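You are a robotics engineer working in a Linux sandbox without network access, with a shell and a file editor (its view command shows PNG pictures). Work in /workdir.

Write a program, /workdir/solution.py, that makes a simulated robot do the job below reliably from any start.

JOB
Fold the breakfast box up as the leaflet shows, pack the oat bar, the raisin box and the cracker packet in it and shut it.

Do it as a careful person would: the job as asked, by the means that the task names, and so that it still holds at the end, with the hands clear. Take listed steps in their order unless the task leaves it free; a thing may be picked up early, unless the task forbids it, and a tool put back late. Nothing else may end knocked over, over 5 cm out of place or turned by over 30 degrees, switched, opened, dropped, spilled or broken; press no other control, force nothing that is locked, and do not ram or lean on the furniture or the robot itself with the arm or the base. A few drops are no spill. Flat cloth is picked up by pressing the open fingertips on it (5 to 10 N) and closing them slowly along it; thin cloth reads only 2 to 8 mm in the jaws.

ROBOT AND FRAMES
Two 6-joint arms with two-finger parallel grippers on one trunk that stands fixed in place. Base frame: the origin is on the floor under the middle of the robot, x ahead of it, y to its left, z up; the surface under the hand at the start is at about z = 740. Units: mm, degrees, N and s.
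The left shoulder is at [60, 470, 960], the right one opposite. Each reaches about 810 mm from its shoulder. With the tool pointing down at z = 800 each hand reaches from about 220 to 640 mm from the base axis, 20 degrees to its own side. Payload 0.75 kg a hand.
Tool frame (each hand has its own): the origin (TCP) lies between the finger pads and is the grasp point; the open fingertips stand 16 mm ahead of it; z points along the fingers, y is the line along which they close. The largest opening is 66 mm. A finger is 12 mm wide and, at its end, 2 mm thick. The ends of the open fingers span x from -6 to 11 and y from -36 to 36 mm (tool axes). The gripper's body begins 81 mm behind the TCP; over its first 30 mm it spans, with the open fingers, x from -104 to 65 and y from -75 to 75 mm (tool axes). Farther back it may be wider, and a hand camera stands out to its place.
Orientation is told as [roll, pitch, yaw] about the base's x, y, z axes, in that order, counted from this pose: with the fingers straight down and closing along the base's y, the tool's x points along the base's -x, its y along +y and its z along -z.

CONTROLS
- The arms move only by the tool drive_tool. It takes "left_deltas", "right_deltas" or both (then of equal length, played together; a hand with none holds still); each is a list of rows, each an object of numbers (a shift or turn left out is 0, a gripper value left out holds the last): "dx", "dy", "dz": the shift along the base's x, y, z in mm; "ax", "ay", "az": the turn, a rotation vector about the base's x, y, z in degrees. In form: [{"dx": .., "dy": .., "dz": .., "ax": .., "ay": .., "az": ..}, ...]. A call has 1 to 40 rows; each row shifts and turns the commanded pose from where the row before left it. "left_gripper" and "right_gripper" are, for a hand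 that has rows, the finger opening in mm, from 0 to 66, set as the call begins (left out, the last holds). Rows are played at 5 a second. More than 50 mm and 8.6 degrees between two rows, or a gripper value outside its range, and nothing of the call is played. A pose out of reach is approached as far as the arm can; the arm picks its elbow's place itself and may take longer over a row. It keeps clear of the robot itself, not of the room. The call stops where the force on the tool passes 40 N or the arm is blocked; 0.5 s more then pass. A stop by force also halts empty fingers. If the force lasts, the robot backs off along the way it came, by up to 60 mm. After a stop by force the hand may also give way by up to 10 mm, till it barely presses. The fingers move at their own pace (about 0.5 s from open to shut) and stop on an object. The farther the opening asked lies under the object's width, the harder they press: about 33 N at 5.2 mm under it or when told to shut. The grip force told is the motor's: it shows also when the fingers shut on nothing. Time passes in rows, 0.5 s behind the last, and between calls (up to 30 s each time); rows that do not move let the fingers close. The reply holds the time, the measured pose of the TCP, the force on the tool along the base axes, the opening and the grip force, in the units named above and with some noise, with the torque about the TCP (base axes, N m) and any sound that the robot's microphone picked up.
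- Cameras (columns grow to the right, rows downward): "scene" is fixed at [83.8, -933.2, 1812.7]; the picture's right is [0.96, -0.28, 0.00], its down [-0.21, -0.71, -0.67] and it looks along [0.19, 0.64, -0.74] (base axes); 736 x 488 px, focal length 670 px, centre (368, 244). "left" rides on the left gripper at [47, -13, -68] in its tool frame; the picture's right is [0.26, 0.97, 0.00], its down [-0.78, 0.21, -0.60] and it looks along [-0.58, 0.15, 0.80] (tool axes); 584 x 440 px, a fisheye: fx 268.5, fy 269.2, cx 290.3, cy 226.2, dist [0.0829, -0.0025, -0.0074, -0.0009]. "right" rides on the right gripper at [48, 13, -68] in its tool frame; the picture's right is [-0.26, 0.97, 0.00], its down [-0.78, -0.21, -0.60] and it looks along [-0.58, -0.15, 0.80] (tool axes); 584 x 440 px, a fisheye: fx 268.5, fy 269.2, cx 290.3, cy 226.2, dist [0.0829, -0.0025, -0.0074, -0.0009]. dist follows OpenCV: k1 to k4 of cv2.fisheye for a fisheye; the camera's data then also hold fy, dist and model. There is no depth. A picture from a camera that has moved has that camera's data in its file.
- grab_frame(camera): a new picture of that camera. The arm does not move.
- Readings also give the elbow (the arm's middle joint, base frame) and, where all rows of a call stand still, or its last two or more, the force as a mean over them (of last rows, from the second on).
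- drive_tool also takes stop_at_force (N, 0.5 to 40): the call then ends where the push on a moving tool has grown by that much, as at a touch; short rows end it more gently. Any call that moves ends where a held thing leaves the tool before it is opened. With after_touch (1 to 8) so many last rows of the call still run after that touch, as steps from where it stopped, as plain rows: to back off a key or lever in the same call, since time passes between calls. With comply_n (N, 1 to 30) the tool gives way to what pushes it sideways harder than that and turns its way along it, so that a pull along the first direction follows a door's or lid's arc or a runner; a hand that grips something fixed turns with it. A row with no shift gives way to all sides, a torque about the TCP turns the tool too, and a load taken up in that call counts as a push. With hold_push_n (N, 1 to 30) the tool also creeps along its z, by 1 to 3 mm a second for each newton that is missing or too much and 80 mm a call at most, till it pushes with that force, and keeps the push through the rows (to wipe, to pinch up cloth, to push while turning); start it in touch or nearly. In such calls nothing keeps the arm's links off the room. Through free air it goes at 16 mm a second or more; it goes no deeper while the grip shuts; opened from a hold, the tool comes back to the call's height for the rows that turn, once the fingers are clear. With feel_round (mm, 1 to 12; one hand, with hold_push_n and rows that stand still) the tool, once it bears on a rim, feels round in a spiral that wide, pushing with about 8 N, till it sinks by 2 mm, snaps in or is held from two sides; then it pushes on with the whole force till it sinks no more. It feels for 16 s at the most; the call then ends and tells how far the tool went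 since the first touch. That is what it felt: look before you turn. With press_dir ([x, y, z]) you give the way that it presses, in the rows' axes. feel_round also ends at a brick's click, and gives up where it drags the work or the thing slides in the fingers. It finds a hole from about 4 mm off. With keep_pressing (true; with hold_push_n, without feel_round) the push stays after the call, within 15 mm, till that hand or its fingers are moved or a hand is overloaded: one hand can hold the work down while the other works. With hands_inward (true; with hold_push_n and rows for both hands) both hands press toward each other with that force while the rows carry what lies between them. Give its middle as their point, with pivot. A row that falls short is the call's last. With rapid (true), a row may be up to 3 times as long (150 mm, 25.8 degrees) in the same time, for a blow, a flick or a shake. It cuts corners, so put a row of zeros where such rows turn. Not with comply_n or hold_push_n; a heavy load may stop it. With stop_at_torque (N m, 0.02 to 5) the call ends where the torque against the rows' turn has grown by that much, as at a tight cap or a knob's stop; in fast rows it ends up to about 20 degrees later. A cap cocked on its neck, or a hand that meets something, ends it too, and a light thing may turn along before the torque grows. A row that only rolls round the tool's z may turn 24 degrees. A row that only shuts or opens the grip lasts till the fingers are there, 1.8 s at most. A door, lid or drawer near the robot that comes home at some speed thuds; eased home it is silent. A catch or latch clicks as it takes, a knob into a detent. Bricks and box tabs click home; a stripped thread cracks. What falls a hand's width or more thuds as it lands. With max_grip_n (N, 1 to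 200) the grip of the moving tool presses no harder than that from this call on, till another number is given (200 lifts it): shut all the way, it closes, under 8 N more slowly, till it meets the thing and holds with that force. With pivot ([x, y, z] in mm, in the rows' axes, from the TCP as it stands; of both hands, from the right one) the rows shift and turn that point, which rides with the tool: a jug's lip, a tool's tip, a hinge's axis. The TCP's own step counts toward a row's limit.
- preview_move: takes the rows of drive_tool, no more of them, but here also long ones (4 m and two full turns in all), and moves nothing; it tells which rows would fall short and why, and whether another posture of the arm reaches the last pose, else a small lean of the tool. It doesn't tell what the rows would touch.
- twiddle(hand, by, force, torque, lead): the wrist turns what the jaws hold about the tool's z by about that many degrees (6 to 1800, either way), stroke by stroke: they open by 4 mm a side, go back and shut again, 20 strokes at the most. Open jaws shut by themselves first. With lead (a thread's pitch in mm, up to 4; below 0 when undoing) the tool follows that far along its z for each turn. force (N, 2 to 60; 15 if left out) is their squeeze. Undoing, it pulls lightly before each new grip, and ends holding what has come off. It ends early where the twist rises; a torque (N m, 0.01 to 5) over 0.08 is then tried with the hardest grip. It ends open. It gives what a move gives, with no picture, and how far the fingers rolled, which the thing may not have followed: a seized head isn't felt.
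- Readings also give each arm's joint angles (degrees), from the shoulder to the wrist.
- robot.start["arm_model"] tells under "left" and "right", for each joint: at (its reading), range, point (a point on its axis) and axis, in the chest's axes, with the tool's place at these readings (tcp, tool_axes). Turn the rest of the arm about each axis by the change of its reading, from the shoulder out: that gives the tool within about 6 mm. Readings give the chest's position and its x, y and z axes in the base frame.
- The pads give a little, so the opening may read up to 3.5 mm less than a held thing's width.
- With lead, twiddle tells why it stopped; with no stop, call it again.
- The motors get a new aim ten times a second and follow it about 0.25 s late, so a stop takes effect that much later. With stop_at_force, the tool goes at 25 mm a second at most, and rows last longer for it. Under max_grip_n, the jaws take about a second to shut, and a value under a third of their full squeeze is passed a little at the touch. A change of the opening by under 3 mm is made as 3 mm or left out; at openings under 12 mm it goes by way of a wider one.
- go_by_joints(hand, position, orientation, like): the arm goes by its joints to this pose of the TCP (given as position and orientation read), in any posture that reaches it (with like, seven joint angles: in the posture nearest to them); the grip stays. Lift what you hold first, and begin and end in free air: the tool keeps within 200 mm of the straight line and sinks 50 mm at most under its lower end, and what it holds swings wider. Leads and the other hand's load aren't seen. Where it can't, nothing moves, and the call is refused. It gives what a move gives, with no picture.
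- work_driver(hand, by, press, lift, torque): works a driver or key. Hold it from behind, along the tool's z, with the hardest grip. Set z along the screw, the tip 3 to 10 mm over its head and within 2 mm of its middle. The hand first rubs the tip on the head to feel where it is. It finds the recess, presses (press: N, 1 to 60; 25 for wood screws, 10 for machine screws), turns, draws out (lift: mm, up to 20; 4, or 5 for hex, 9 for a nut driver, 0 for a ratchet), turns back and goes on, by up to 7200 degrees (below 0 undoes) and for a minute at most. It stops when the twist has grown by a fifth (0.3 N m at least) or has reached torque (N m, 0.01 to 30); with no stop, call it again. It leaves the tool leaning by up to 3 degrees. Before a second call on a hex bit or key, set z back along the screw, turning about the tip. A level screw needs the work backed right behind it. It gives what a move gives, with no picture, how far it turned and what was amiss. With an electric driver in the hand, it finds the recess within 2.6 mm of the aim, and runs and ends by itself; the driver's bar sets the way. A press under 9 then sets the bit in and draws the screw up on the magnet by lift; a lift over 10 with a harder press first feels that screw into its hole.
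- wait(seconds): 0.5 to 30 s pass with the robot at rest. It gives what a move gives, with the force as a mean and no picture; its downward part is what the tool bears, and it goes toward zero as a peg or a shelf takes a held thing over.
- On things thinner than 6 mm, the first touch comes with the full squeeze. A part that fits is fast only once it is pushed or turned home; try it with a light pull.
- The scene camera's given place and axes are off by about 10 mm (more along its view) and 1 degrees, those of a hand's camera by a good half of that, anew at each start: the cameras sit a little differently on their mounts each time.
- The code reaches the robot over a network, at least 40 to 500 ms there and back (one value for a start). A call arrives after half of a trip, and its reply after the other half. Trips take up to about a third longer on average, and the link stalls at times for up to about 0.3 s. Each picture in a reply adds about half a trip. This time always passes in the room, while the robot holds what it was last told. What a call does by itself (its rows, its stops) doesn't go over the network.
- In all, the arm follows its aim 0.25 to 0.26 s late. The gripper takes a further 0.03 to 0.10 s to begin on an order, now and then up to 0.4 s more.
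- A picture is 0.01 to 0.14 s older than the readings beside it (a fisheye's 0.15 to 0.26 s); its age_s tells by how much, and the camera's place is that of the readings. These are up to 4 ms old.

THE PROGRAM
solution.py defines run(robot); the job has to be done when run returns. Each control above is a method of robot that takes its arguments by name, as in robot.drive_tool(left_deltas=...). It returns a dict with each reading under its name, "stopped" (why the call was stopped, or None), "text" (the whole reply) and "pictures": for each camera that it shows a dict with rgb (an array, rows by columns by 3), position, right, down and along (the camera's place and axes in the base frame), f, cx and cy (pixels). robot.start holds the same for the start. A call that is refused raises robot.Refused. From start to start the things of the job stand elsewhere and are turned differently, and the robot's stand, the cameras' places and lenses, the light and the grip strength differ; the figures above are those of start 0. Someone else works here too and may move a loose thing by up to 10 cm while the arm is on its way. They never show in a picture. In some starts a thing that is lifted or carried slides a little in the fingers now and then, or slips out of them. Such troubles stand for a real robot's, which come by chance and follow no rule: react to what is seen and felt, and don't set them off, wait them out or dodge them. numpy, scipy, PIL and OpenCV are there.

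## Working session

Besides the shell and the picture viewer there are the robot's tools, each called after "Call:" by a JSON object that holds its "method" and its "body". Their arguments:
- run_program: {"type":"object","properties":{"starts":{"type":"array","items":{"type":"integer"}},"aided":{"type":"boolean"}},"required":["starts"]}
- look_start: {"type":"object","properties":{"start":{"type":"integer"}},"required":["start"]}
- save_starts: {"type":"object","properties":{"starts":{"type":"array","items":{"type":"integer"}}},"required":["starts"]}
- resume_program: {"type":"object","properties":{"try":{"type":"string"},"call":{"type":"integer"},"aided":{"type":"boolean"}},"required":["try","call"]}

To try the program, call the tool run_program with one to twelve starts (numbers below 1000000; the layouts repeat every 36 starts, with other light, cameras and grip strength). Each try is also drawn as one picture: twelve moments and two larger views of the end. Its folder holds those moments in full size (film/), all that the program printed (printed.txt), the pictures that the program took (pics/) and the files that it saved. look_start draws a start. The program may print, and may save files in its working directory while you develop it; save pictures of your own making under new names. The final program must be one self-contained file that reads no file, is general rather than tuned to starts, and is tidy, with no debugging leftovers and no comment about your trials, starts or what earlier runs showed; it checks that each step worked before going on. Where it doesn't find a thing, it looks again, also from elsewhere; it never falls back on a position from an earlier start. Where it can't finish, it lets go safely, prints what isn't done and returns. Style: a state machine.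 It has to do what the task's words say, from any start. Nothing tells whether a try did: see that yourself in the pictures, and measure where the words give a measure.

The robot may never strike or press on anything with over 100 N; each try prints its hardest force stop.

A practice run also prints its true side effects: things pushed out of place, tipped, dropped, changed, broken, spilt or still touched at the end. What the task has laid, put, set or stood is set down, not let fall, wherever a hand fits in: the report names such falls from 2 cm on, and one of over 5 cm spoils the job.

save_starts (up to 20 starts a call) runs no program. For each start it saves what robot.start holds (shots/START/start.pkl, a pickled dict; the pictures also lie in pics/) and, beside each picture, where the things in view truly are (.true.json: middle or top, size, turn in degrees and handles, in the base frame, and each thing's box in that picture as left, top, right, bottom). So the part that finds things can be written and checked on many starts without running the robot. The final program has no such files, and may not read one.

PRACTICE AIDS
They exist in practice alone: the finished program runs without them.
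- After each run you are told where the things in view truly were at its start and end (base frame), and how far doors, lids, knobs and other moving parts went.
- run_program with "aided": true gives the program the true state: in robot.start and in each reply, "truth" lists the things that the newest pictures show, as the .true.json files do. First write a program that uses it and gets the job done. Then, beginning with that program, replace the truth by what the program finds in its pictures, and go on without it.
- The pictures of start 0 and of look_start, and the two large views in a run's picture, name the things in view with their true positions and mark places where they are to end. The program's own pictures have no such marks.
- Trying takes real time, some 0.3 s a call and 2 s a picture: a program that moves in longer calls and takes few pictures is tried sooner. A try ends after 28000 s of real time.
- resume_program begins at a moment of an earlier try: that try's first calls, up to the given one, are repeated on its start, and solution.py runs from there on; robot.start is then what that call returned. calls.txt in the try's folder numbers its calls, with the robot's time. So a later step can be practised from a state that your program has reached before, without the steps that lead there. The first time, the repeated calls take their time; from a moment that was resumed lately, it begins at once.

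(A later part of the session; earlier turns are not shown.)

```bash
cd /workdir; cat dev/parts/6_job.py
```

```text
# ---------------------------------------------------------------- the job

# Places of the box (x, y, yaw) at which the hands reach its parts.
SIDE_PLACE = {"near": (400, -55, 0), "far": (376, -52, 0)}
EAR_PLACE = {"near": (396, -45, 0), "far": (378, -48, 0)}
FRONT_PLACE = (382, -45, 0)
LID_PLACE = (386, 153, 0)
PLACE_TOLERANCE = (10, 14, 4)
# Parts of the table that have to be free of packets while the tray is folded, and while the lid is.
TRAY_ROOM = [rectangle((395, -200, 0), 340, 670), rectangle((388, 0, 0), 276, 420)]
LID_ROOM = TRAY_ROOM + [rectangle((388, 50, 0), 276, 500)]
WALL = 48.3
LID_FLAP = 39.6
BACK_CREASE = (0, -101.6, CARD / 2)
TRAY_WALLS = [(-96, 0, 90), (96, 0, 90), (0, 98.5, 0), (0, -101, 0)]
LOCKED_FRONT = {"front": 89.5, "top": 80.5, "inner": 99.0}

# Views (x, y, height, heading, lean, aside) from which the box and the packets are sought.
BOX_VIEWS = [{"left": (350, 230, 230, -90, 15), "right": (330, -190, 260, 0, 0)},
             {"left": (300, 90, 190, -45, 15), "right": (380, -350, 180, 90, 12)},
             {"left": (420, 110, 170, -120, 20), "right": (300, -270, 170, 40, 15)},
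             {"left": (330, 60, 210, 0, 0, -22), "right": (400, -330, 220, -20, -10, 10)}]
PACKET_VIEWS = [(330, 230, 270, 0, -5), (430, 330, 240, -90, -5), (400, 150, 230, -20, 10), (330, 330, 220, 0, -15),
                (420, 60, 200, -90, 15, -15)]
# Views of the blank at its first place that make the estimate of the arms sharp.
GAUGING_VIEWS = [{"left": (370, 120, 110, 0, 10, -15), "right": (380, -330, 130, 90, 30)},
                 {"left": (420, 150, 120, -90, 35), "right": (340, -240, 120, 0, 15, 10)},
                 {"left": (390, 110, 130, 90, -25), "right": (420, -260, 150, 90, -5, -15)},
                 {"left": (350, 130, 120, -30, -15), "right": (390, -230, 130, -90, -25)},
                 {"left": (400, 140, 140, -90, 5, 20), "right": (350, -260, 110, 60, 10, 20)}]

# What the fitting raises when a picture shows nothing that it can use.
FAILED_FITS = (ValueError, IndexError, cv2.error)

STEPS = {"find_box": "finding the box", "make_room": "moving the packets aside", "lay_out": "laying the blank out",
         "side_walls": "the side walls", "ears": "the ears", "front_wall": "the front wall",
         "move_tray": "moving the tray", "back_wall": "the back wall", "wings": "the lid's wings",
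         "tuck": "the lid's flap", "pack": "packing", "shut": "shutting the lid"}


def wall_grip(hand="left", end="near", height=25):
    """A hand's pose astride a side wall, in the box frame."""
    return slanted((96.5 * ENDS[end], -30 * SIDE[hand], height), 35 * SIDE[hand], X * SIDE[hand])


def reach_to(place, hand="left"):
    """How far a place on the table lies from a shoulder."""
    return np.linalg.norm(place[:2] - shoulder(hand)[:2])


class Job(Rig):
    """The state machine. Each state returns the name of the next one."""

    def __init__(self, robot):
        super().__init__(robot)
        self.state, self.attempts = "find_box", Counter()
        self.doubts, self.packets, self.fallen = {}, {}, set()
        self.fresh = self.alarmed = False

    def run(self):
        try:
            while self.state != "done":
                self.step()
            print("The box is folded, packed and shut.")
        except GiveUp as reason:
            self.let_go()
            left = list(STEPS.values())[list(STEPS).index(self.state):]
            print(f"Gave up ({reason}). Not done: {', '.join(left)}.")

    def step(self):
        try:
            self.state = getattr(self, self.state)()
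        except (Setback, self.robot.Refused, *FAILED_FITS) as reason:
            self.attempt("setbacks at " + STEPS[self.state], 8)
            print(f"Setback at {STEPS[self.state]}: {reason}")
            self.let_go()

    def attempt(self, name, limit):
        """Count a try; returns how many went before it."""
        self.attempts[name] += 1
        if self.attempts[name] > limit:
            raise GiveUp(f"{name}: {limit} tries")
        return self.attempts[name] - 1

    def let_go(self):
        """Open the fingers a little, and draw the hands back and up, or else lift them from the shoulder."""
        self.goal = {hand: self.at(hand) for hand in HANDS}
        self.fresh = False
        for hand, arm in self.arms.items():
            back = self.goal[hand] @ pose(position=-40 * Z)
            ways = ([back, raised(back, max(0, TABLE + self.headroom() - apply(back, TIP)[2]))],
                    [self.world.tool(hand, arm.q - (0, angle, 0, 0, 0, 0)) for angle in (4, 8, 12, 16)])
            for way in ways:
                try:
                    self.jaws(hand, min(OPEN, arm.width + 14))
                    self.go({hand: way}, push={hand: NO_PUSH}, step=20)
                    break
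                except (Setback, self.robot.Refused):
                    self.goal[hand] = self.at(hand)

    # -------------------------------------------------------------- looking

    def angle(self, crease):
        return self.world.angles()[crease]

    def headroom(self):
        """A height at which the fingertips pass over the box."""
        return max(110, box_outline(self.world.angles())[:, 2].max() + 45)

    def expect(self, doubts):
        """Note that the hands are about to change these creases: (expected, least, most) for each."""
        self.doubts.update(doubts)
        self.fresh = False

    def lookouts(self, turn):
        """Poses from which the hands see the whole box; each turn gives other ones."""
        across, rear = {"wings": (-85, -340), "tuck": (0, -430)}.get(self.state, (0, -190))
        height, aside = max(200, self.headroom()), (0, 45, -35)[turn % 3]
        views = {"left": slanted((aside, 190, height), -20, X),
                 "right": slanted((across + aside, rear, height), 20, -X)}
        return {hand: self.within_reach(hand, self.world.box() @ view) for hand, view in views.items()}

    def survey(self):
        """Measure the box's place and the creases in doubt, unless nothing has been touched since the last time."""
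        for turn in range(4):
            if self.fresh:
                return
            self.travel(self.lookouts(turn), self.headroom(), grip=dict.fromkeys(HANDS, OPEN))
            pictures = [self.picture(hand) for hand in HANDS]
            self.world.loosen(10, 3)
            for name in self.world.loose_creases():
                self.world.set_crease(name, self.angle(name), 1.0 if name in SEEN_AGAINST_CARD else 3.0)
            if turn:
                self.world.loosen(60, 15)
                self.world.x[World.BOX] = self.world.search(pictures, self.world.place(), (100, 100, 20))
            if self.world.observe(pictures, self.doubts):
                self.doubts, self.fresh = {}, True
        if not self.fresh:
            raise Setback("the box is not made out")

    def alarm(self, name, moved):
        """Break off for a thing that seems to have been moved, but not twice running: it has been measured anew."""
        self.alarmed = moved and not self.alarmed
        if self.alarmed:
            raise Setback(f"the {name} has been moved")

    def glance(self, hand):
        """Make sure, from close by, that the box is still where it was."""
        pictures = [self.picture(hand)]
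        pictures[0].discount_room(self.world.camera(pictures[0]), NEAR_STRIP[-1])
        place, before = self.world.sketch(pictures, {}), self.world.place()
        coverage, outline = self.world.coverage(pictures), box_outline(self.world.angles())
        self.alarm("box", np.abs((place - before) / (1, 1, 0.25)).max() > 12
                   and coverage(place, outline) - coverage(before, outline) > 600)

    def seek_packet(self, name):
        """Find a packet, first where it was last seen, and measure its place from close by."""
        def look(view):
            self.travel({"left": view}, self.headroom(), grip={"left": OPEN})
            return name in self.note_packets(self.picture("left"))

        if name in self.packets and look(self.view_of(self.packets.pop(name))):
            return
        for view in PACKET_VIEWS:
            if look(facing(*view)):
                rough = self.packets.pop(name)
                if not look(self.view_of(rough)):
                    self.packets[name] = rough
                return
        raise Setback(f"the {name} is not found")

    def view_of(self, place):
        """A pose from which the left camera looks down on a place."""
        away = np.subtract(place[:2], shoulder("left")[:2])
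        reach = np.linalg.norm(away)
        spot = shoulder("left")[:2] + unit(away) * min(reach, 540)
        return facing(max(spot[0], 290), spot[1], max(130, self.headroom()), bearing(away),
                      np.interp(reach, (450, 680), (-8, 15)))

    def note_packets(self, picture):
        """Note the place of each packet that is new in the picture or has clearly moved; returns their names."""
        seen, camera = [], self.world.camera(picture)
        self.table_seen += bare_table(picture, camera, self.world.box() @ panel_poses(self.world.angles()))
        for name, packet in PACKETS.items():
            place, fit = find_packet(picture, camera, packet)
            if name in self.packets:
                news = fit > 0.88 and np.linalg.norm(place[:2] - self.packets[name][:2]) > 20
            else:
                news = fit > 0.65 and place[1] > -150
            if news:
                self.packets[name] = place
                seen.append(name)
        return seen

    def footprint(self, name, margin, place=None):
        packet = PACKETS[name]
        return rectangle(self.packets[name] if place is None else place,
                         packet.length + 2 * margin, packet.width + 2 * margin)

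    def box_footprint(self, place=None):
        box = self.world.box() if place is None else on_table(*place)
        return apply(box, box_outline(self.world.angles()))[:, :2]

    # -------------------------------------------------------------- the states

    def find_box(self):
        self.attempt("finding the box", 3)
        sightings = Counter()
        for views in BOX_VIEWS:
            self.travel({hand: facing(*view) for hand, view in views.items()}, 150, grip=dict.fromkeys(HANDS, OPEN))
            for hand in reversed(HANDS):
                pictures = [self.picture(hand)]
                if not sightings:
                    self.world.x[World.BOX] = self.world.search(pictures, np.array([390, -125, 0]), (100, 160, 28))
                if self.world.observe(pictures):
                    sightings[hand] += 1
        return "make_room" if min(sightings[hand] for hand in HANDS) >= 2 else "find_box"

    def make_room(self):
        return "make_room" if self.shift_a_packet(TRAY_ROOM) else "lay_out"

    def lay_out(self):
        self.survey_blank()
        if not self.bring_to(SIDE_PLACE["near"], "near"):
            return "lay_out"
        for views in GAUGING_VIEWS:
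            self.travel({hand: facing(*view) for hand, view in views.items()}, 110)
            for hand in HANDS:
                self.world.observe([self.picture(hand)])
        self.fresh = False
        return "side_walls"

    def side_walls(self):
        self.survey()
        for end in ENDS:
            if self.angle(end + " side") < 80:
                if self.bring_to(SIDE_PLACE[end], end):
                    self.attempt(end + " side wall", 9)
                    self.fold_side(end)
                return "side_walls"
        return "ears"

    def ears(self):
        self.survey()
        for end in ("far", "near"):
            for hand, name in (("right", end + " back ear"), ("left", end + " front ear")):
                if self.angle(name) < 72:
                    if self.bring_to(EAR_PLACE[end], end):
                        self.attempt(name, 6)
                        self.fold_ear(hand, end, name)
                    return "ears"
        return "front_wall"

    def front_wall(self):
        self.survey()
        front, top, inner = (self.angle(name) for name in ("front", "top", "inner"))
        if front > 80 and (self.clicks >= 2 or self.attempts["pressing the tabs home"] >= 3):
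            for name, angle in LOCKED_FRONT.items():
                self.world.set_crease(name, angle, 0.05)
            return "move_tray"
        if not self.bring_to(FRONT_PLACE, slack=1.2):
            return "front_wall"
        self.attempt("front wall", 14)
        if front < 10 and 2 * front + top + inner < 5:
            self.expect({"inner": (9, 0, 30)})
            self.nip("left", "inner", 0, 45.3, inside=11, lean=12)
        elif top + inner < 35:
            self.break_wall_top()
        else:
            self.lock_front(half_done=self.attempt("pressing the tabs home", 8) > 0 and front > 38)
        return "front_wall"

    def move_tray(self):
        self.survey()
        if self.lies_at(LID_PLACE):
            return "back_wall"
        if not self.shift_a_packet(LID_ROOM):
            self.bring_to(LID_PLACE)
        return "move_tray"

    def back_wall(self):
        self.survey()
        if self.attempts["raised back wall"] and self.angle("back") > 14:
            return "wings"
        if self.bring_to(LID_PLACE):
            self.attempt("back wall", 8)
            if self.angle("back") + self.angle("lid") < 7:
                self.break_back_wall()
            else:
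                self.raise_back_wall()
                self.attempts["raised back wall"] += 1
        return "back_wall"

    def wings(self):
        self.survey()
        for end in ENDS:
            if self.angle(end + " wing") < (96 if self.attempts[end + " wing"] < 4 else 82):
                if self.bring_to(LID_PLACE, end):
                    self.attempt(end + " wing", 8)
                    if self.angle(end + " wing") < 8:
                        self.start_wing(end)
                    else:
                        self.fold_wing(end)
                return "wings"
        return "shut" if self.attempts["shutting the lid"] else "tuck"

    def tuck(self):
        self.survey()
        if self.angle("back") < 12:
            return "back_wall"
        if self.angle("tuck") > 40:
            return "pack"
        if self.bring_to(LID_PLACE):
            self.attempt("the lid's flap", 6)
            self.fold_tuck()
        return "tuck"

    def pack(self):
        self.survey()
        for name in PACKETS:
            if name in self.fallen or not self.is_packed(name):
                self.attempt("packing the " + name, 8)
                self.seek_packet(name)
                berth = raised(on_table(*self.berth(name)), CARD)
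                if not self.is_packed(name) or name in self.fallen and self.plan_grasp(name, berth):
                    self.move_packet(name, berth)
                else:
                    self.fallen.discard(name)
                self.fresh = False
                return "pack"
        return "shut"

    def shut(self):
< truncated lines 334-727 >
...c(-65, 0)}, step=25)
        self.go({hand: [arc(angle, 0) for angle in np.linspace(-50, 0, 4)] + [arc(40, 54)]}, step=15)
        self.jaws(hand, 54)
        self.go({hand: [arc(angle, 54) for angle in np.linspace(55, 135, 7)]}, step=15)
        self.go({hand: tool(84, 60, 14)}, grip={hand: 14}, rest=3, step=15)
        self.go({hand: [tool(36, 60, OPEN)] * 3 + [tool(36, 70, OPEN, 75)]}, grip={hand: OPEN}, step=15)
        self.leave_wall(holder)

    def at_front(self, along, height, lean, finger=0.0):
        """The left hand's pose on the box's middle line, closing across the front wall and leaning toward the back."""
        return self.world.box() @ slanted((0, along, height), -lean, Y, finger)

    def in_box(self, along, up):
        """A force that lies in the box's middle plane."""
        return self.world.box()[:3, :3] @ (0, along, up)

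    def break_wall_top(self):
        """Raise the front wall, pinch it at its upper crease and bend the wall's top over."""
        def wedge(along, height, lean=40):
            return self.at_front(along, height, lean, 20)

        def pinch(angle, lean):
            return self.at_front(101.6 + 48.1 * cos(angle) - sin(lean), 1.5 + 48.1 * sin(angle) - cos(lean), lean)

        self.expect({"front": (29, 0, 60), "top": (42, 0, 81)})
        self.hold_down("right", (0, -45), 20, 50, X)
        self.travel({"left": wedge(212, 40)}, self.headroom(), grip={"left": 40})
        self.glide({"left": wedge(210, 12)}, step=15)
        self.go({"left": wedge(204, 1.5)}, step=6)
        self.go({"left": [wedge(196, 2), wedge(186, 6), wedge(170, 12), wedge(153, 19)]},
                push={"left": self.in_box(-4, 1)}, step=8)
        self.go({"left": [wedge(101.6 + 50 * cos(angle), 1.5 + 50 * sin(angle), lean)
                          for angle, lean in ((30, 38), (45, 32), (60, 22), (78, 10))]},
                push={"left": self.in_box(-3, 0)}, step=10)
        self.go({"left": pinch(80, 10)}, grip={"left": 12}, push={"left": NO_PUSH}, rest=2)
        self.jaws("left", 0)
        self.go({"left": [pinch(70, 8), pinch(55, 2)]}, push={"left": self.in_box(2, -5)}, step=10)
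        self.go({"left": [pinch(40, -8), pinch(25, -17), pinch(10, -25)]}, step=10)
        self.go({"left": [pinch(25, -15), pinch(38, -15)]}, push={"left": NO_PUSH}, step=10)
        self.go({"left": pinch(38, -15)}, grip={"left": 39}, rest=2)
        self.go({"left": [self.at_front(128, 85, -15), self.at_front(128, 110, 0)]})
        self.let_up("right")

    def lock_front(self, half_done):
        """Roll the inner wall over the ears, pinch the double wall and press its tabs into their slots."""
        def rear_finger(along, height, lean, opening=39):
            return self.at_front(along, height, lean, -opening / 2)

        heights = (54, 54, 54, 54) if half_done else (64, 68, 67, 61)
        self.expect({"front": (90, 21, 99), "top": (82, 22, 100), "inner": (98, 2, 110)})
        self.hold_down("right", (0, -45), 22, 50, X)
        self.travel({"left": rear_finger(160, 105, 15)}, self.headroom(), grip={"left": 39})
        self.glide({"left": rear_finger(160, 60, 38)})
        self.go({"left": [rear_finger(along, height, 38) for along, height in zip((140, 118, 95, 75), heights)]},
                push={"left": self.in_box(-3, -2)}, step=12)
        self.go({"left": [rear_finger(66, 47, 22), rear_finger(66, 30, 5)]}, push={"left": -6 * Z}, step=6)
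        self.go({"left": rear_finger(70.5, 19, -12)}, push={"left": self.in_box(1, -5)}, step=6)
        self.go({"left": self.at_front(102, 16, -15)}, grip={"left": 0}, push={"left": -2 * Z}, rest=4, step=14)
        for bite in range(4):
            if bite:
                self.go({"left": rear_finger(82, 12, -10, 28)}, grip={"left": 28}, push={"left": -2 * Z}, rest=3)
                self.go({"left": self.at_front(101, 13, -10)}, grip={"left": 0}, push={"left": NO_PUSH}, rest=3)
            self.go({"left": rear_finger(93, 14, 0, 9)}, push={"left": -(2 if bite else 8) * Z}, rest=1)
            self.go({"left": rear_finger(93, 13, -14, 13)}, push={"left": -12 * Z}, rest=2)
            if self.clicks >= 2:
                break
        self.go({"left": self.at_front(98, 15, 0)}, grip={"left": 30}, push={"left": NO_PUSH}, rest=2)
        self.go({"left": [self.at_front(98, 22, 0), self.at_front(98, 90, 0)]}, grip={"left": 60})
        self.let_up("right")

    def rod(self, point, lean=45):
        """The right hand's pose with its shut fingers on a point, coming from behind the box."""
        return self.world.box() @ slanted(point, lean, -X)

    def on_lid(self, back, lid, out, off=4.0, lean=52):
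        """The right hand's pose on the lid's outer face, so far out from its crease."""
        panel = panel_poses({"back": back, "lid": lid})[NAMES.index("lid")]
        return self.rod(apply(panel, (0, -149.7 - out, CARD / 2 - off)), lean)

    def break_back_wall(self):
        """Hold the back wall down and tilt the tray up from it; the lid then stands off the table."""
        def tilted(angle):
            return self.world.box() @ turn_about(BACK_CREASE, X, angle) @ wall_grip()

        self.expect({"back": (14, 0, 39), "lid": (0, -21, 21)})
        self.take_wall("left", wall_grip())
        self.travel({"right": self.rod((0, -122, 40), 40)}, 110, grip={"right": 0})
        self.glide({"right": self.rod((0, -122, 17), 40)}, step=15)
        self.go({"right": self.rod((0, -122, 6), 40)}, push={"right": -14 * Z}, step=6)
        self.go({"left": [tilted(angle) for angle in np.r_[np.linspace(4, 55, 15), np.linspace(55, 20, 6)]]})
        self.go({"right": self.rod((0, -160, 90), 40)}, push={"right": NO_PUSH})
        self.go({"left": [tilted(angle) for angle in np.linspace(15, 0, 4)]})
        self.leave_wall("left")

    def raise_back_wall(self):
        def tool(angle, out=218):
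            return self.on_lid(angle, 0, out, lean=np.interp(angle, (40, 90), (50, 40)))

        start = self.angle("back") + self.angle("lid")
        self.expect({"back": (23, 0, 60), "lid": (0, -21, 21)})
        self.hold_down("left", (0, 0), 20, 40, -X)
        self.travel({"right": tool(max(start - 6, 2), 262)}, self.headroom(), grip={"right": 0})
        self.glide({"right": tool(max(start - 5, 2), 222)}, step=15)
        self.go({"right": [tool(angle) for angle in np.linspace(start, 90, 16)]})
        self.go({"right": [tool(angle) for angle in np.linspace(90, 30, 10)] + [tool(20), tool(16, 272)]})
        self.let_up("left")

    def pin_pose(self, spot, angle, off=0.0):
        """The left hand's pose on the lid, which it has brought down to this angle."""
        out = -101.6 - spot[1]
        return self.holding_pose("left", (spot[0], -101.6 - out * cos(angle)), CARD + out * sin(angle) + off, 31, 40, X)

    def lower_lid(self, spot, angle):
        start = self.angle("back") + self.angle("lid")
        self.travel({"left": self.pin_pose(spot, start, 30), "right": self.rod((0, -430, 180), 20)}, self.headroom(),
                    grip={"left": 40})
        self.glide({"left": [self.pin_pose(spot, a) for a in np.linspace(start, angle, 4)]}, step=20)

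    def release_lid(self, spot):
        rise = [self.pin_pose(spot, angle) for angle in (8, 16, 24)] + [self.pin_pose(spot, 24, 70)]
        self.go({"left": rise}, push={"left": NO_PUSH}, step=20)

    def pin_lid(self, spot):
        self.go({"left": self.pin_pose(spot, 0)}, push={"left": -15 * Z}, step=6)

    def start_wing(self, end):
        """Tip the box till its lid lies flat, hold a wing down and roll the box up from it."""
        s, tip = ENDS[end], self.angle("back") + 2
        ahead, lean = {"near": ((0, 0.06, -1), 32), "far": ((-0.2, 0.35, -0.92), 45)}[end]
        grip = slanted((-96.5 * s, 0, 25), -lean, X)

        def tool(height):
            return self.world.box() @ frame((103 * s, -280, height), ahead, -X)

        def held(pitch, roll):
            return self.world.box() @ turn_about((94 * s, 0, 0), Y * s, roll) @ turn_about(BACK_CREASE, X, pitch) @ grip

        self.expect({"back": (self.angle("back"), 0, 45), "lid": (0, -21, 21), end + " wing": (15, 0, 45)})
        self.take_wall("left", grip)
        self.go({"left": [held(pitch, 0) for pitch in np.linspace(0, tip, 7)]})
        self.travel({"right": tool(40)}, 110, grip={"right": 0})
        self.glide({"right": tool(16)}, step=15)
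        self.go({"right": tool(5)}, push={"right": -19 * Z}, step=6)
        self.go({"left": [held(tip, roll) for roll in np.r_[np.linspace(3, 42, 12), np.linspace(42, 20, 5)]]})
        self.go({"right": [tool(40), tool(140)]}, push={"right": NO_PUSH}, step=30)
        self.go({"left": [held(tip * share, 20 * share) for share in np.linspace(0.85, 0, 7)]})
        self.leave_wall("left")

    def fold_wing(self, end):
        name, spot = end + " wing", {"near": (36, -221), "far": (-45, -228)}[end]
        self.expect({"back": (self.angle("back"), 0, 45), "lid": (0, -21, 21), name: (98, 0, 104)})
        self.lower_lid(spot, 4)
        self.pin_lid(spot)
        self.travel({"right": self.rod((0, -400, 130), 12)}, 110, grip={"right": OPEN})
        for crease in ("back", "lid"):
            self.world.set_crease(crease, 0, 0.05)
        self.world.loosen(4, 1.5)
        if not self.world.observe([self.picture("right")], panels=("lid", "tuck", "near wing", "far wing")):
            raise Setback("the lid is not made out")
        self.sweep(name, -262, LID_FLAP, 15, dwell={"near": 12, "far": 3}[end])
        self.travel({"right": self.rod((0, -430, 130), 12)}, 110)
        self.release_lid(spot)

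    def fold_tuck(self):
        """Bring the fingertips under the lid's flap before the lid is quite down, and push the flap up."""
        def tool(angle):
            height = max(1.5 + 29 * sin(angle) - 3 * cos(angle), 5)
            return self.rod((0, -343.2 - 29 * cos(angle) - 4 * sin(angle), height))

        spot = (0, -215)
        self.expect({"back": (self.angle("back"), 0, 45), "lid": (0, -21, 21), "tuck": (62, 0, 99)})
        self.lower_lid(spot, 10)
        self.travel({"right": self.rod((0, -425, 25))}, 100, grip={"right": 0})
        self.glide({"right": [self.rod((0, -400, 8)), self.rod((0, -372, 7))]}, step=12)
        self.pin_lid(spot)
        self.swing("right", tool, lambda angle: self.in_box(sin(angle), cos(angle)), (20, 60, 95, 120))
        self.go({"right": [tool(angle) for angle in (100, 80, 60)] + [self.rod((0, -450, 60))]},
                push={"right": NO_PUSH}, step=20)
        self.release_lid(spot)

    def claw(self, lid, flap, out=29):
        """The left hand's pose with one fingertip on the lid and one on its flap, which points the given way."""
        crease = np.array([-102 + 193.5 * sin(lid), 49.6 + 193.5 * cos(lid)])
        offset = out * np.array([sin(flap), cos(flap)]) + 1.5 * np.array([-cos(flap), sin(flap)])
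        depth = 1.5 - offset @ (-cos(lid), sin(lid))
        return self.at_front(*crease + offset, np.degrees(np.arcsin(depth / 50)) - (90 - lid), 25)

    def prop_lid(self):
        """Tip the tray forward, so that the right hand gets under a lid that lies flat."""
        def tipped(angle):
            return self.world.box() @ turn_about((0, 103, 0), X, -angle) @ wall_grip()

        self.take_wall("left", wall_grip())
        self.go({"left": [tipped(angle) for angle in (3, 6, 9, 11)]})
        self.travel({"right": self.on_lid(6, 0, 262)}, self.headroom() + 80, grip={"right": 0})
        self.glide({"right": self.on_lid(6, 0, 178)}, step=15)
        self.go({"right": [self.on_lid(angle, 0, 178) for angle in (10, 14, 17, 20)],
                 "left": [tipped(angle) for angle in (9, 6, 3, 0)]})
        self.leave_wall("left")

    def bring_lid_over(self):
        """The right hand swings the lid over the tray, which the left one keeps from sliding; False if a wing jams."""
        back, lid = self.angle("back"), self.angle("lid")
        self.expect({"back": (back, 0, 97), "lid": (lid + 15, -10, 98)})
        flat = back + lid < 11
        if flat:
            self.prop_lid()
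        self.travel({"left": self.at_front(130, 55, 40)}, self.headroom(), grip={"left": 0})
        self.glance("left")
        self.glide({"left": self.at_front(107, 30, 40)}, step=15)
        if back + lid < 60:
            if not flat:
                self.travel({"right": self.on_lid(back - 8, lid, 250)}, self.headroom(), grip={"right": 0})
                self.glide({"right": self.on_lid(back - 5, lid, 178)}, step=15)
            self.go({"right": [self.on_lid(angle, 0, 178) for angle in np.linspace(max(20, back + lid), 80, 10)]})
            self.go({"right": self.on_lid(82, 0, 100)}, step=25)
            back, lid = 90, 0
        else:
            self.travel({"right": self.on_lid(back, lid, 100, 40)}, self.headroom(), grip={"right": 0})
        for crease in ("back", "lid"):
            self.world.set_crease(crease, 65, 3.0)
        for shares in ((0, 0.17, 0.33), (0.5, 0.66), (0.8, 0.92, 1)):
            stages = [(back + (90 - back) * min(1, 2 * share), lid + (73 - lid) * share) for share in shares]
            self.go({"right": [self.on_lid(*stage, 100, lean=54) for stage in stages]},
                    push={"right": self.in_box(3 * cos(stages[-1][1]), -3 * sin(stages[-1][1]))}, step=12)
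            if np.linalg.norm(self.miss("right")) > 14:
                way = [self.on_lid(80, 0, 100)] + [self.on_lid(angle, 0, 178) for angle in np.linspace(70, 20, 6)]
                self.go({"right": way + [self.on_lid(14, 0, 250)]}, push={"right": NO_PUSH}, step=25)
                return False
        return True

    def tuck_in(self):
        """The left hand bends the flap in behind the front wall and presses the lid down; the right one backs it."""
        self.expect({"back": (88, 10, 97), "lid": (92, -10, 98), "tuck": (86, 50, 110)})
        self.glide({"left": [self.at_front(140, 45, 30), self.at_front(150, 135, 10)]})
        self.glide({"left": [raised(self.claw(75, 112), height) for height in (35, 15)]}, grip={"left": 50})
        self.go({"left": self.claw(75, 112)}, step=8)
        self.glide({"right": [self.on_lid(90, 73, 90, 22, 54), self.rod((0, -130, 70), 50), self.rod((0, -125, 32))]},
                   push={"right": NO_PUSH}, step=25)
        self.go({"right": self.rod((0, -106, 32))}, push={"right": self.in_box(3, 0)}, step=8)
        self.go({"left": [self.claw(75, flap) for flap in (130, 150, 165, 178)]},
                push={"left": self.in_box(-5, 0)}, step=8)
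        self.go({"left": self.claw(80, 178, 26)}, push={"left": self.in_box(-4, -3)}, step=8)
        self.go({"left": [self.at_front(55, 76, 5, -25), self.at_front(68, 70, 0, -25)]}, push={"left": -2 * Z}, step=8)
        self.go({"left": self.at_front(68, 50, 0, -25)}, push={"left": -12 * Z}, step=6)
        self.go({"left": self.at_front(68, 110, 0, -25), "right": self.rod((0, -140, 50))},
                push=dict.fromkeys(HANDS, NO_PUSH), step=15)


def run(robot):
    Job(robot).run()
```

```bash
cd /workdir; sed -n 332,730p dev/parts/6_job.py
```

```text
    def shut(self):
        self.survey()
        if self.angle("back") > 78 and self.angle("back") + self.angle("lid") > 174:
            return "done"
        lid_up = self.angle("back") + self.angle("lid")
        if lid_up > 115 or self.bring_to(LID_PLACE, slack=2.5 if lid_up > 60 else 1.5):
            self.attempt("shutting the lid", 6)
            if not self.bring_lid_over():
                for end in ENDS:
                    del self.attempts[end + " wing"]
                    self.expect({end + " wing": (88, 45, 104)})
                return "wings"
            self.tuck_in()
        return "shut"

    # -------------------------------------------------------------- moving the box

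    def lies_at(self, place, slack=1.0):
        """Whether the box lies at a place. After repeated setbacks it has to do so more closely."""
        if self.attempts["setbacks at " + STEPS[self.state]] > 1:
            slack = 0.7
        return (np.abs(self.world.place() - place) < slack * np.array(PLACE_TOLERANCE)).all()

    def bring_to(self, place, end=None, slack=1.0):
        """Move the box to a place; True if it lay there already. Creases at the near end need the table under them."""
        if end == "near":
            place = place + max(0, self.table_edge() + 126 - place[0]) * np.array([1, 0.5, 0])
        if self.lies_at(place, slack):
            return True
        self.attempt("placing the box for " + STEPS[self.state], 14)
        self.move_box(place)
        return False

    def survey_blank(self):
        """Measure the flat blank's place, wherever on the table it lies."""
        self.travel({hand: facing(*view) for hand, view in BOX_VIEWS[1].items()}, 110, grip=dict.fromkeys(HANDS, OPEN))
        pictures = [self.picture(hand) for hand in HANDS]
        self.world.loosen(10, 3)
        if not self.world.observe(pictures):
            self.world.loosen(60, 15)
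            self.world.x[World.BOX] = self.world.search(pictures, self.world.place(), (100, 100, 20))
            if not self.world.observe(pictures):
                raise Setback("the box is not made out")

    def pressing_pose(self, hand, point, height, width, path):
        """The fingertips press on a point of a path, and lean away from the shoulder as far as reach needs."""
        def lean(at):
            return np.interp(reach_to(at, hand), (510, 570, 660, 720), (0, 15, 33, 45))

        heading = bearing(np.mean(path, 0)[:2] - shoulder(hand)[:2]) if max(map(lean, path)) else 0
        return seated(facing(*point[:2], 0, heading, lean(point)), width, height)

    def drag_blank(self, target):
        start = self.world.place()
        across = np.clip(400 - apply(self.world.box(), (0, -165, 0))[0], -70, 70)
        spots = {"left": (0, 170, 0), "right": (across, -165, 0)}
        paths = {hand: [apply(on_table(*place), spots[hand]) for place in (start, target)] for hand in HANDS}

        def tool_at(place, height):
            return {hand: self.pressing_pose(hand, apply(on_table(*place), spots[hand]), CARD + height, 10, paths[hand])
                    for hand in HANDS}

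        self.expect({})
        self.travel(tool_at(start, 40), 110, grip=dict.fromkeys(HANDS, 10))
        self.glance("left")
        self.drag(tool_at, start, target, 8)
        self.world.x[World.BOX] = target

    def take_wall(self, hand, grip):
        tool = self.world.box() @ grip
        self.travel({hand: raised(tool, 55)}, self.headroom(), grip={hand: 34})
        self.glance(hand)
        self.glide({hand: tool}, step=20)
        self.jaws(hand, 0)

    def leave_wall(self, hand):
        self.go({hand: self.goal[hand]}, push={hand: NO_PUSH})
        self.jaws(hand, 34)
        self.go({hand: raised(self.goal[hand], 70)})

    def move_box(self, target):
        """Slide the box by a side wall that stands and is in reach, or else under the fingertips."""
        hands = HANDS if self.angle("back") < 10 else ["left"]
        for hand, grip in [(hand, wall_grip(hand, end)) for hand in hands for end in ENDS
                           if self.angle(end + " side") > 70]:
            start, end = self.world.box() @ grip, on_table(*target) @ grip
            if self.margin(hand, [start, end]) > 3 and self.can_reach(hand, start, self.headroom()):
                self.expect({})
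                self.take_wall(hand, grip)
                self.go({hand: end}, step=15, turn=3, rest=1)
                self.world.x[World.BOX] = target
                return self.leave_wall(hand)
        if self.angle("front") > 10:
            raise Setback("no wall of the box is in reach")
        return self.drag_blank(target)

    # -------------------------------------------------------------- moving the packets

    def in_the_way(self, name, room, place=None):
        areas = room + [np.vstack([self.box_footprint(), self.box_footprint(SIDE_PLACE["near"])])]
        return any(overlap(self.footprint(name, 0, place), area) for area in areas)

    def crowded(self, name, outline):
        """Whether an outline on the table meets another packet or a wall of the tray."""
        things = [self.footprint(other, 0) for other in self.packets if other != name]
        if self.angle("front") > 60:
            things += [rectangle(self.in_tray(wall), 197, 12) for wall in TRAY_WALLS]
        return any(overlap(outline, thing) for thing in things)

    def in_tray(self, place):
        """A place in the box frame as a place on the table."""
        return np.r_[apply(self.world.box(), (*place[:2], 0))[:2], place[2] + self.world.place()[2]]

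    def berth(self, name):
        return self.in_tray(PACKETS[name].berth)

    def is_packed(self, name):
        """Whether the packet lies in the tray and leaves room for those that come after it."""
        if name not in self.packets:
            return False
        corners = np.column_stack([self.footprint(name, 0), np.full(4, TABLE)])
        later = list(PACKETS)[list(PACKETS).index(name) + 1:]
        return np.abs(apply(inverse(self.world.box()), corners)[:, :2]).max() < 83 and \
            not any(overlap(corners[:, :2], self.footprint(other, 7, self.berth(other))) for other in later)

    def shift_a_packet(self, room):
        """Move one packet out of the room that the box needs; False if none is left in it."""
        for name in PACKETS:
            if name not in self.packets or self.state == "move_tray":
                self.seek_packet(name)
        blocking = sorted((name for name in PACKETS if self.in_the_way(name, room)),
                          key=lambda name: reach_to(self.packets[name]))
        for name in blocking:
            if self.free_spot(name, room):
                self.attempt("moving the " + name, 8)
                self.seek_packet(name)
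                spot = self.free_spot(name, room)
                if spot and self.in_the_way(name, room):
                    self.move_packet(name, on_table(*spot))
                return True
        if blocking:
            raise GiveUp(f"no free place for the {blocking[0]}")
        return False

    def free_spot(self, name, room):
        """A place on the table, out of the way, where the packet is easy to grasp again; None if there is none."""
        spots = [(x, y, yaw) for x in range(600, 340, -10) for y in range(350, 180, -10) for yaw in (0, 90)]
        for areas, margin in ((LID_ROOM, 24), (LID_ROOM, 14), (room, 14)):
            for spot in sorted(spots, key=lambda spot: spot[0] - 2 * spot[1]):
                outline = self.footprint(name, 0, spot)
                if outline[:, 0].min() > 315 and outline[:, 1].max() < 372 and reach_to(spot) < 570 \
                        and not self.crowded(name, self.footprint(name, margin, spot)) \
                        and not self.in_the_way(name, areas, spot):
                    return spot
        return None

    def plan_grasp(self, name, destination):
        """The left hand's poses for taking the packet and setting it down, and its opening; None if it cannot."""
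        openings = [opening for opening in PACKETS[name].width + np.array([22, 12])
                    if not self.crowded(name, rectangle(self.packets[name], 20, min(opening, OPEN) + 12))]
        if not openings:
            return None
        plans = []
        for lean in (0, 10, -10, 20, -20):
            for closing in (Y, -Y):
                grasp = frame((0, 0, 0), (sin(lean), 0, -cos(lean)), closing) @ pose(position=10 * Z)
                grasp = raised(seated(raised(grasp, TABLE), 0, 4), -TABLE)
                for turn in (0, 180):
                    take, leave = on_table(*self.packets[name]) @ grasp, destination @ pose(rot(Z, turn)) @ grasp
                    margin = self.margin("left", [take, raised(take, 110), leave, raised(leave, 110)])
                    if margin > 5:
                        swing = abs(self.joints("left", take) - self.joints("left", leave))[5]
                        plans.append((abs(lean) / 4 + swing / 60 - min(margin, 15), take, leave))
        refused = []
        for _, take, leave in sorted(plans, key=lambda plan: plan[0]):
            if not any(np.allclose(take, other) for other in refused):
                if self.can_reach("left", take, 110):
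                    return take, leave, openings[0]
                refused.append(take)
        return None

    def nudge_packet(self, name):
        """Draw a packet that cannot be grasped where it lies toward the middle of the left hand's reach."""
        start = self.packets[name]
        ends = [start + (far * cos(way), far * sin(way), 0)
                for far in (25, 45, 70, 100, 130) for way in range(0, 360, 15)]

        def cost(end):
            swept = np.vstack([self.footprint(name, -3, start), self.footprint(name, 3, end)])
            blocked = 2 * self.crowded(name, swept) + self.crowded(name, rectangle(end, 20, PACKETS[name].width + 36)) \
                + (overlap(self.footprint(name, 0, end), self.box_footprint()) and self.state != "pack")
            too_far = max(0, reach_to(end) - 550)
            return 500 * blocked + 3 * too_far + 3 * max(0, 295 - end[0]) + 3 * max(0, end[1] - max(340, start[1])) \
                + np.linalg.norm(end - start)

        end = min(ends, key=cost)

        def tool_at(place, height):
            return {"left": self.pressing_pose("left", place, PACKETS[name].height + height, 14, [start, end])}

        self.travel(tool_at(start, 30), self.headroom(), grip={"left": 14})
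        self.drag(tool_at, start, end, 7)
        self.packets[name] = end

    def hover(self, name, destination):
        """Bring the open hand over a packet and look at it again; returns the plan for moving it, if there is one."""
        for _ in range(3):
            start, plan = self.packets[name], self.plan_grasp(name, destination)
            if plan is None:
                return None
            take, leave, opening = plan
            self.travel({"left": raised(take, 60)}, self.headroom(), grip={"left": opening})
            del self.packets[name]
            if name not in self.note_packets(self.picture("left")):
                break
            shift = np.r_[self.packets[name][:2] - start[:2], wrap(self.packets[name][2] - start[2], 180)]
            if np.linalg.norm(shift[:2]) < 15 and abs(shift[2]) < 12:
                return on_table(*start + shift) @ inverse(on_table(*start)) @ take, leave
        raise Setback(f"the {name} has been moved")

    def grasp(self, name, tool):
        """Bring the fingers down round a packet and shut them, as long as it is seen and felt to be there."""
        packet = PACKETS[name]
        self.glide({"left": raised(tool, 26)}, step=20)
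        picture = self.picture("left")
        place, fit = find_packet(picture, self.world.camera(picture), packet)
        self.alarm(name, fit < 0.4 or np.linalg.norm(place[:2] - self.packets[name][:2]) > 14)
        self.go({"left": tool}, step=7, rest=1)
        if self.miss("left")[2] < -9:
            raise Setback(f"a finger has come down on the {name}")
        self.jaws("left", 0, force=10)
        if abs(self.arms["left"].width - packet.height + 1) < 4:
            self.tip_over(name, tool)
            raise Setback(f"the {name} stood on its narrow side")
        if abs(self.arms["left"].width - packet.width + 1) > 5:
            raise Setback(f"the {name} is not in the fingers")

    def tip_over(self, name, tool):
        """Tilt a packet that stands on edge in the fingers toward a free side, and draw the fingers off it."""
        packet, place = PACKETS[name], self.packets[name]

        def tilted(way, angle):
            edge = np.r_[place[:2], TABLE] + way * packet.height / 2
            return raised(turn_about(edge, np.cross(Z, way), angle) @ tool, angle / 10)

        way = max((tool[:3, 1], -tool[:3, 1]), key=lambda way: min(25, self.margin("left", [tilted(way, 42)]))
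                  - 20 * self.crowded(name, self.footprint(name, 3, place + 28 * way)))
        self.go({"left": [tilted(way, angle) for angle in np.linspace(7, 42, 6)]})
        self.jaws("left", packet.height + 6)
        self.go({"left": tilted(way, 42) @ pose(position=-60 * Z)}, step=10)

    def move_packet(self, name, destination):
        plan = self.hover(name, destination)
        if plan is None:
            return self.nudge_packet(name)
        take, leave = plan
        self.grasp(name, take)
        try:
            self.set_down(name, leave)
        except Setback:
            self.goal["left"] = self.at("left")
            self.set_down(name, take)
            raise
        self.packets[name] = np.r_[destination[:2, 3], bearing(destination[:2, 0])]
        self.seek_packet(name)

    def set_down(self, name, tool):
        """Carry the packet in the left hand to this pose and let go of it there, unless it has slipped out."""
        width, height = PACKETS[name].width, 70 if self.state == "pack" else 32
        self.fallen.add(name)
        self.travel({"left": raised(tool, height - 12)}, height)
        if self.arms["left"].width > width - 8:
            self.glide({"left": raised(tool, 14)}, step=25)
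            self.go({"left": tool}, step=6, rest=1)
        if self.arms["left"].width > width - 8:
            self.fallen.discard(name)
        self.jaws("left", width + 10)
        self.go({"left": raised(tool, 70)}, step=25)

    # -------------------------------------------------------------- folding

    def holding_pose(self, hand, spot, height, lean, width, closing):
        return seated(self.world.box() @ slanted((*spot, 0), SIDE[hand] * lean, closing), width, height)

    def hold_down(self, hand, spot, lean, width, closing):
        """Press the box's floor on the table with both fingertips."""
        def tool(height):
            return {hand: self.holding_pose(hand, spot, height, lean, width, closing)}

        self.travel(tool(70), self.headroom(), grip={hand: width})
        self.glance(hand)
        self.glide(tool(12), step=20)
        self.go(tool(CARD), push={hand: -13 * Z}, step=6)

    def let_up(self, hand):
        self.go({hand: raised(self.goal[hand], 80)}, push={hand: NO_PUSH}, step=25)

    def flap_frame(self, hand, name, station, lean):
        """The frame on a flap's crease, the hand's closing sense in it and its lean along the crease."""
        edge = self.world.box() @ crease_frame(name, station)
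        sense = -np.sign(edge[0, 0]) if hand == "right" else 1.0
        aside = Y * np.tan(np.radians(lean)) * np.sign(edge[:3, 1] @ (edge[:3, 3] - shoulder(hand)))
        return edge, sense, aside

    def nip(self, hand, name, station, length, inside=8, roll=36, lean=0):
        """Start a flat flap: one fingertip stands behind its crease, the other takes its edge up as the hand rolls."""
        edge, sense, aside = self.flap_frame(hand, name, station, lean)
        width = min(OPEN, length + inside + 7)
        level = -np.degrees(2.6 / width)

        def tool(height, angle, opening):
            return edge @ frame((-inside, 0, height + 5 * sin(lean)), aside + (sin(angle), 0, -cos(angle)),
                                sense * np.array([cos(angle), 0, sin(angle)]), -sense * opening / 2)

        self.travel({hand: tool(28, level, width)}, self.headroom(), grip={hand: width})
        self.glance(hand)
        self.glide({hand: tool(10, level, width)}, step=8)
        self.go({hand: tool(CARD, level, width)}, push={hand: -8 * Z}, step=5)
        self.go({hand: [tool(CARD, level, width - 2), tool(CARD, level, width - 5)]},
                push={hand: -15 * Z}, grip={hand: width - 4})
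        self.press(hand, 20)
        self.jaws(hand, length - 8, force=18)
        width = self.arms[hand].width
        self.go({hand: tool(CARD, roll, width - 2)}, turn=7.5)
        self.go({hand: [tool(12, roll, width), tool(45, roll - 10, width)]},
                grip={hand: self.arms[hand].width + 3}, push={hand: NO_PUSH}, step=25)

    def swing(self, hand, tool, normal, stages):
        """Push a flap round its crease in stages, each time as hard as it takes."""
        force = 7.0
        for low, high in zip(stages, stages[1:]):
            self.go({hand: [tool(angle) for angle in np.linspace(low, high, int((high - low) / 10) + 2)[1:]]},
                    push={hand: force * normal(high)}, step=10)
            self.insist(hand)
            force = np.clip(self.arms[hand].push @ normal(high), 4, 16)

    def sweep(self, name, station, length, lean, dwell=0):
        """Fold a started flap far over with the outer finger of the right hand, so that it springs back upright.

        The more rows the finger dwells on the folded flap, the less it springs back.
        """
        edge, sense, aside = self.flap_frame("right", name, station, lean)

        def finger(out, height):
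            return edge @ frame((out, 0, height + 1), aside + (-sin(5), 0, -cos(5)), sense * X, sense * 30)

        def tool(angle):
            if angle <= 90:
                return finger((length - 2) * cos(angle) + 1.5 * sin(angle), max(1, (length - 6) * sin(angle) - 6))
            return finger((length - 9) * cos(angle) + 1.5 * sin(angle),
                          1.5 + (length - 9) * sin(angle) - 1.5 * cos(angle))

        def normal(angle):
            return edge[:3, :3] @ ((-sin(angle), 0, cos(angle)) if angle > 90 else -X)

        start, top = self.angle(name), 172
        self.travel({"right": finger(length + 10, length + 15)}, 70, grip={"right": 60})
        self.glide({"right": finger(length + 8, 12)}, step=15)
        self.go({"right": finger(length + 5, 0)}, step=6)
        if start < 20:
            self.go({"right": finger((length - 2) * cos(start), 0)}, push={"right": 9 * normal(start)}, step=4, rest=1)
        stages = [angle for angle in (35, 65, 95, 120, 140, 158) if start < angle < top - 5]
        self.swing("right", tool, normal, [start, *stages, top])
        if dwell:
            self.go({"right": tool(top)}, push={"right": 12 * normal(top)}, rest=dwell)
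        back = [tool(angle) for angle in np.linspace(top, 90, 5)] + [finger(10, length - 8), finger(25, length + 25)]
        self.go({"right": back}, push={"right": NO_PUSH}, step=20)

    def fold_side(self, end):
        name, station = end + " side", {"near": -37, "far": -78}[end]
        if self.angle(name) < (20 if self.attempts.pop("sweeping the " + name, 0) else 8):
            self.expect({name: (12, 0, 36)})
            return self.nip("right", name, station, WALL)
        self.attempts["sweeping the " + name] += 1
        self.expect({name: (87, 0, 105), end + " front ear": (-38, -60, 30), end + " back ear": (-38, -60, 30)})
        self.hold_down("left", *{"near": ((36, -3), 34), "far": ((-40, -43), 30)}[end], 40, X)
        self.sweep(name, station, WALL, 13)
        self.let_up("left")

    def fold_ear(self, hand, end, name):
        """Turn an ear in with a finger and pinch it toward its side wall, so that it springs back square."""
        box, s, holder = self.world.box(), -SIDE[hand], OTHER[hand]

        def tool(out, along, opening, height=22):
            return box @ slanted((ENDS[end] * (out + opening / 2), s * along, height), -22 * s, -X * s)

        def arc(angle, opening, height=22):
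            out = 96.5 - 36 * sin(angle) + 12 * max(0, cos(angle)) + 6 * (angle < -60)
            return tool(out, 98.2 + 36 * cos(angle) + 6 * sin(max(angle, 0)), opening, height)

        self.expect({name: (87, -45, 120)})
        self.take_wall(holder, wall_grip(holder, end, 14))
        self.go({holder: self.goal[holder]}, push={holder: -10 * Z})
        self.travel({hand: arc(-65, 0, 75)}, 75, grip={hand: 0})
        self.glide({hand: arc(-65, 0)}, step=25)
        self.go({hand: [arc(angle, 0) for angle in np.linspace(-50, 0, 4)] + [arc(40, 54)]}, step=15)
        self.jaws(hand, 54)
        self.go({hand: [arc(angle, 54) for angle in np.linspace(55, 135, 7)]}, step=15)
```

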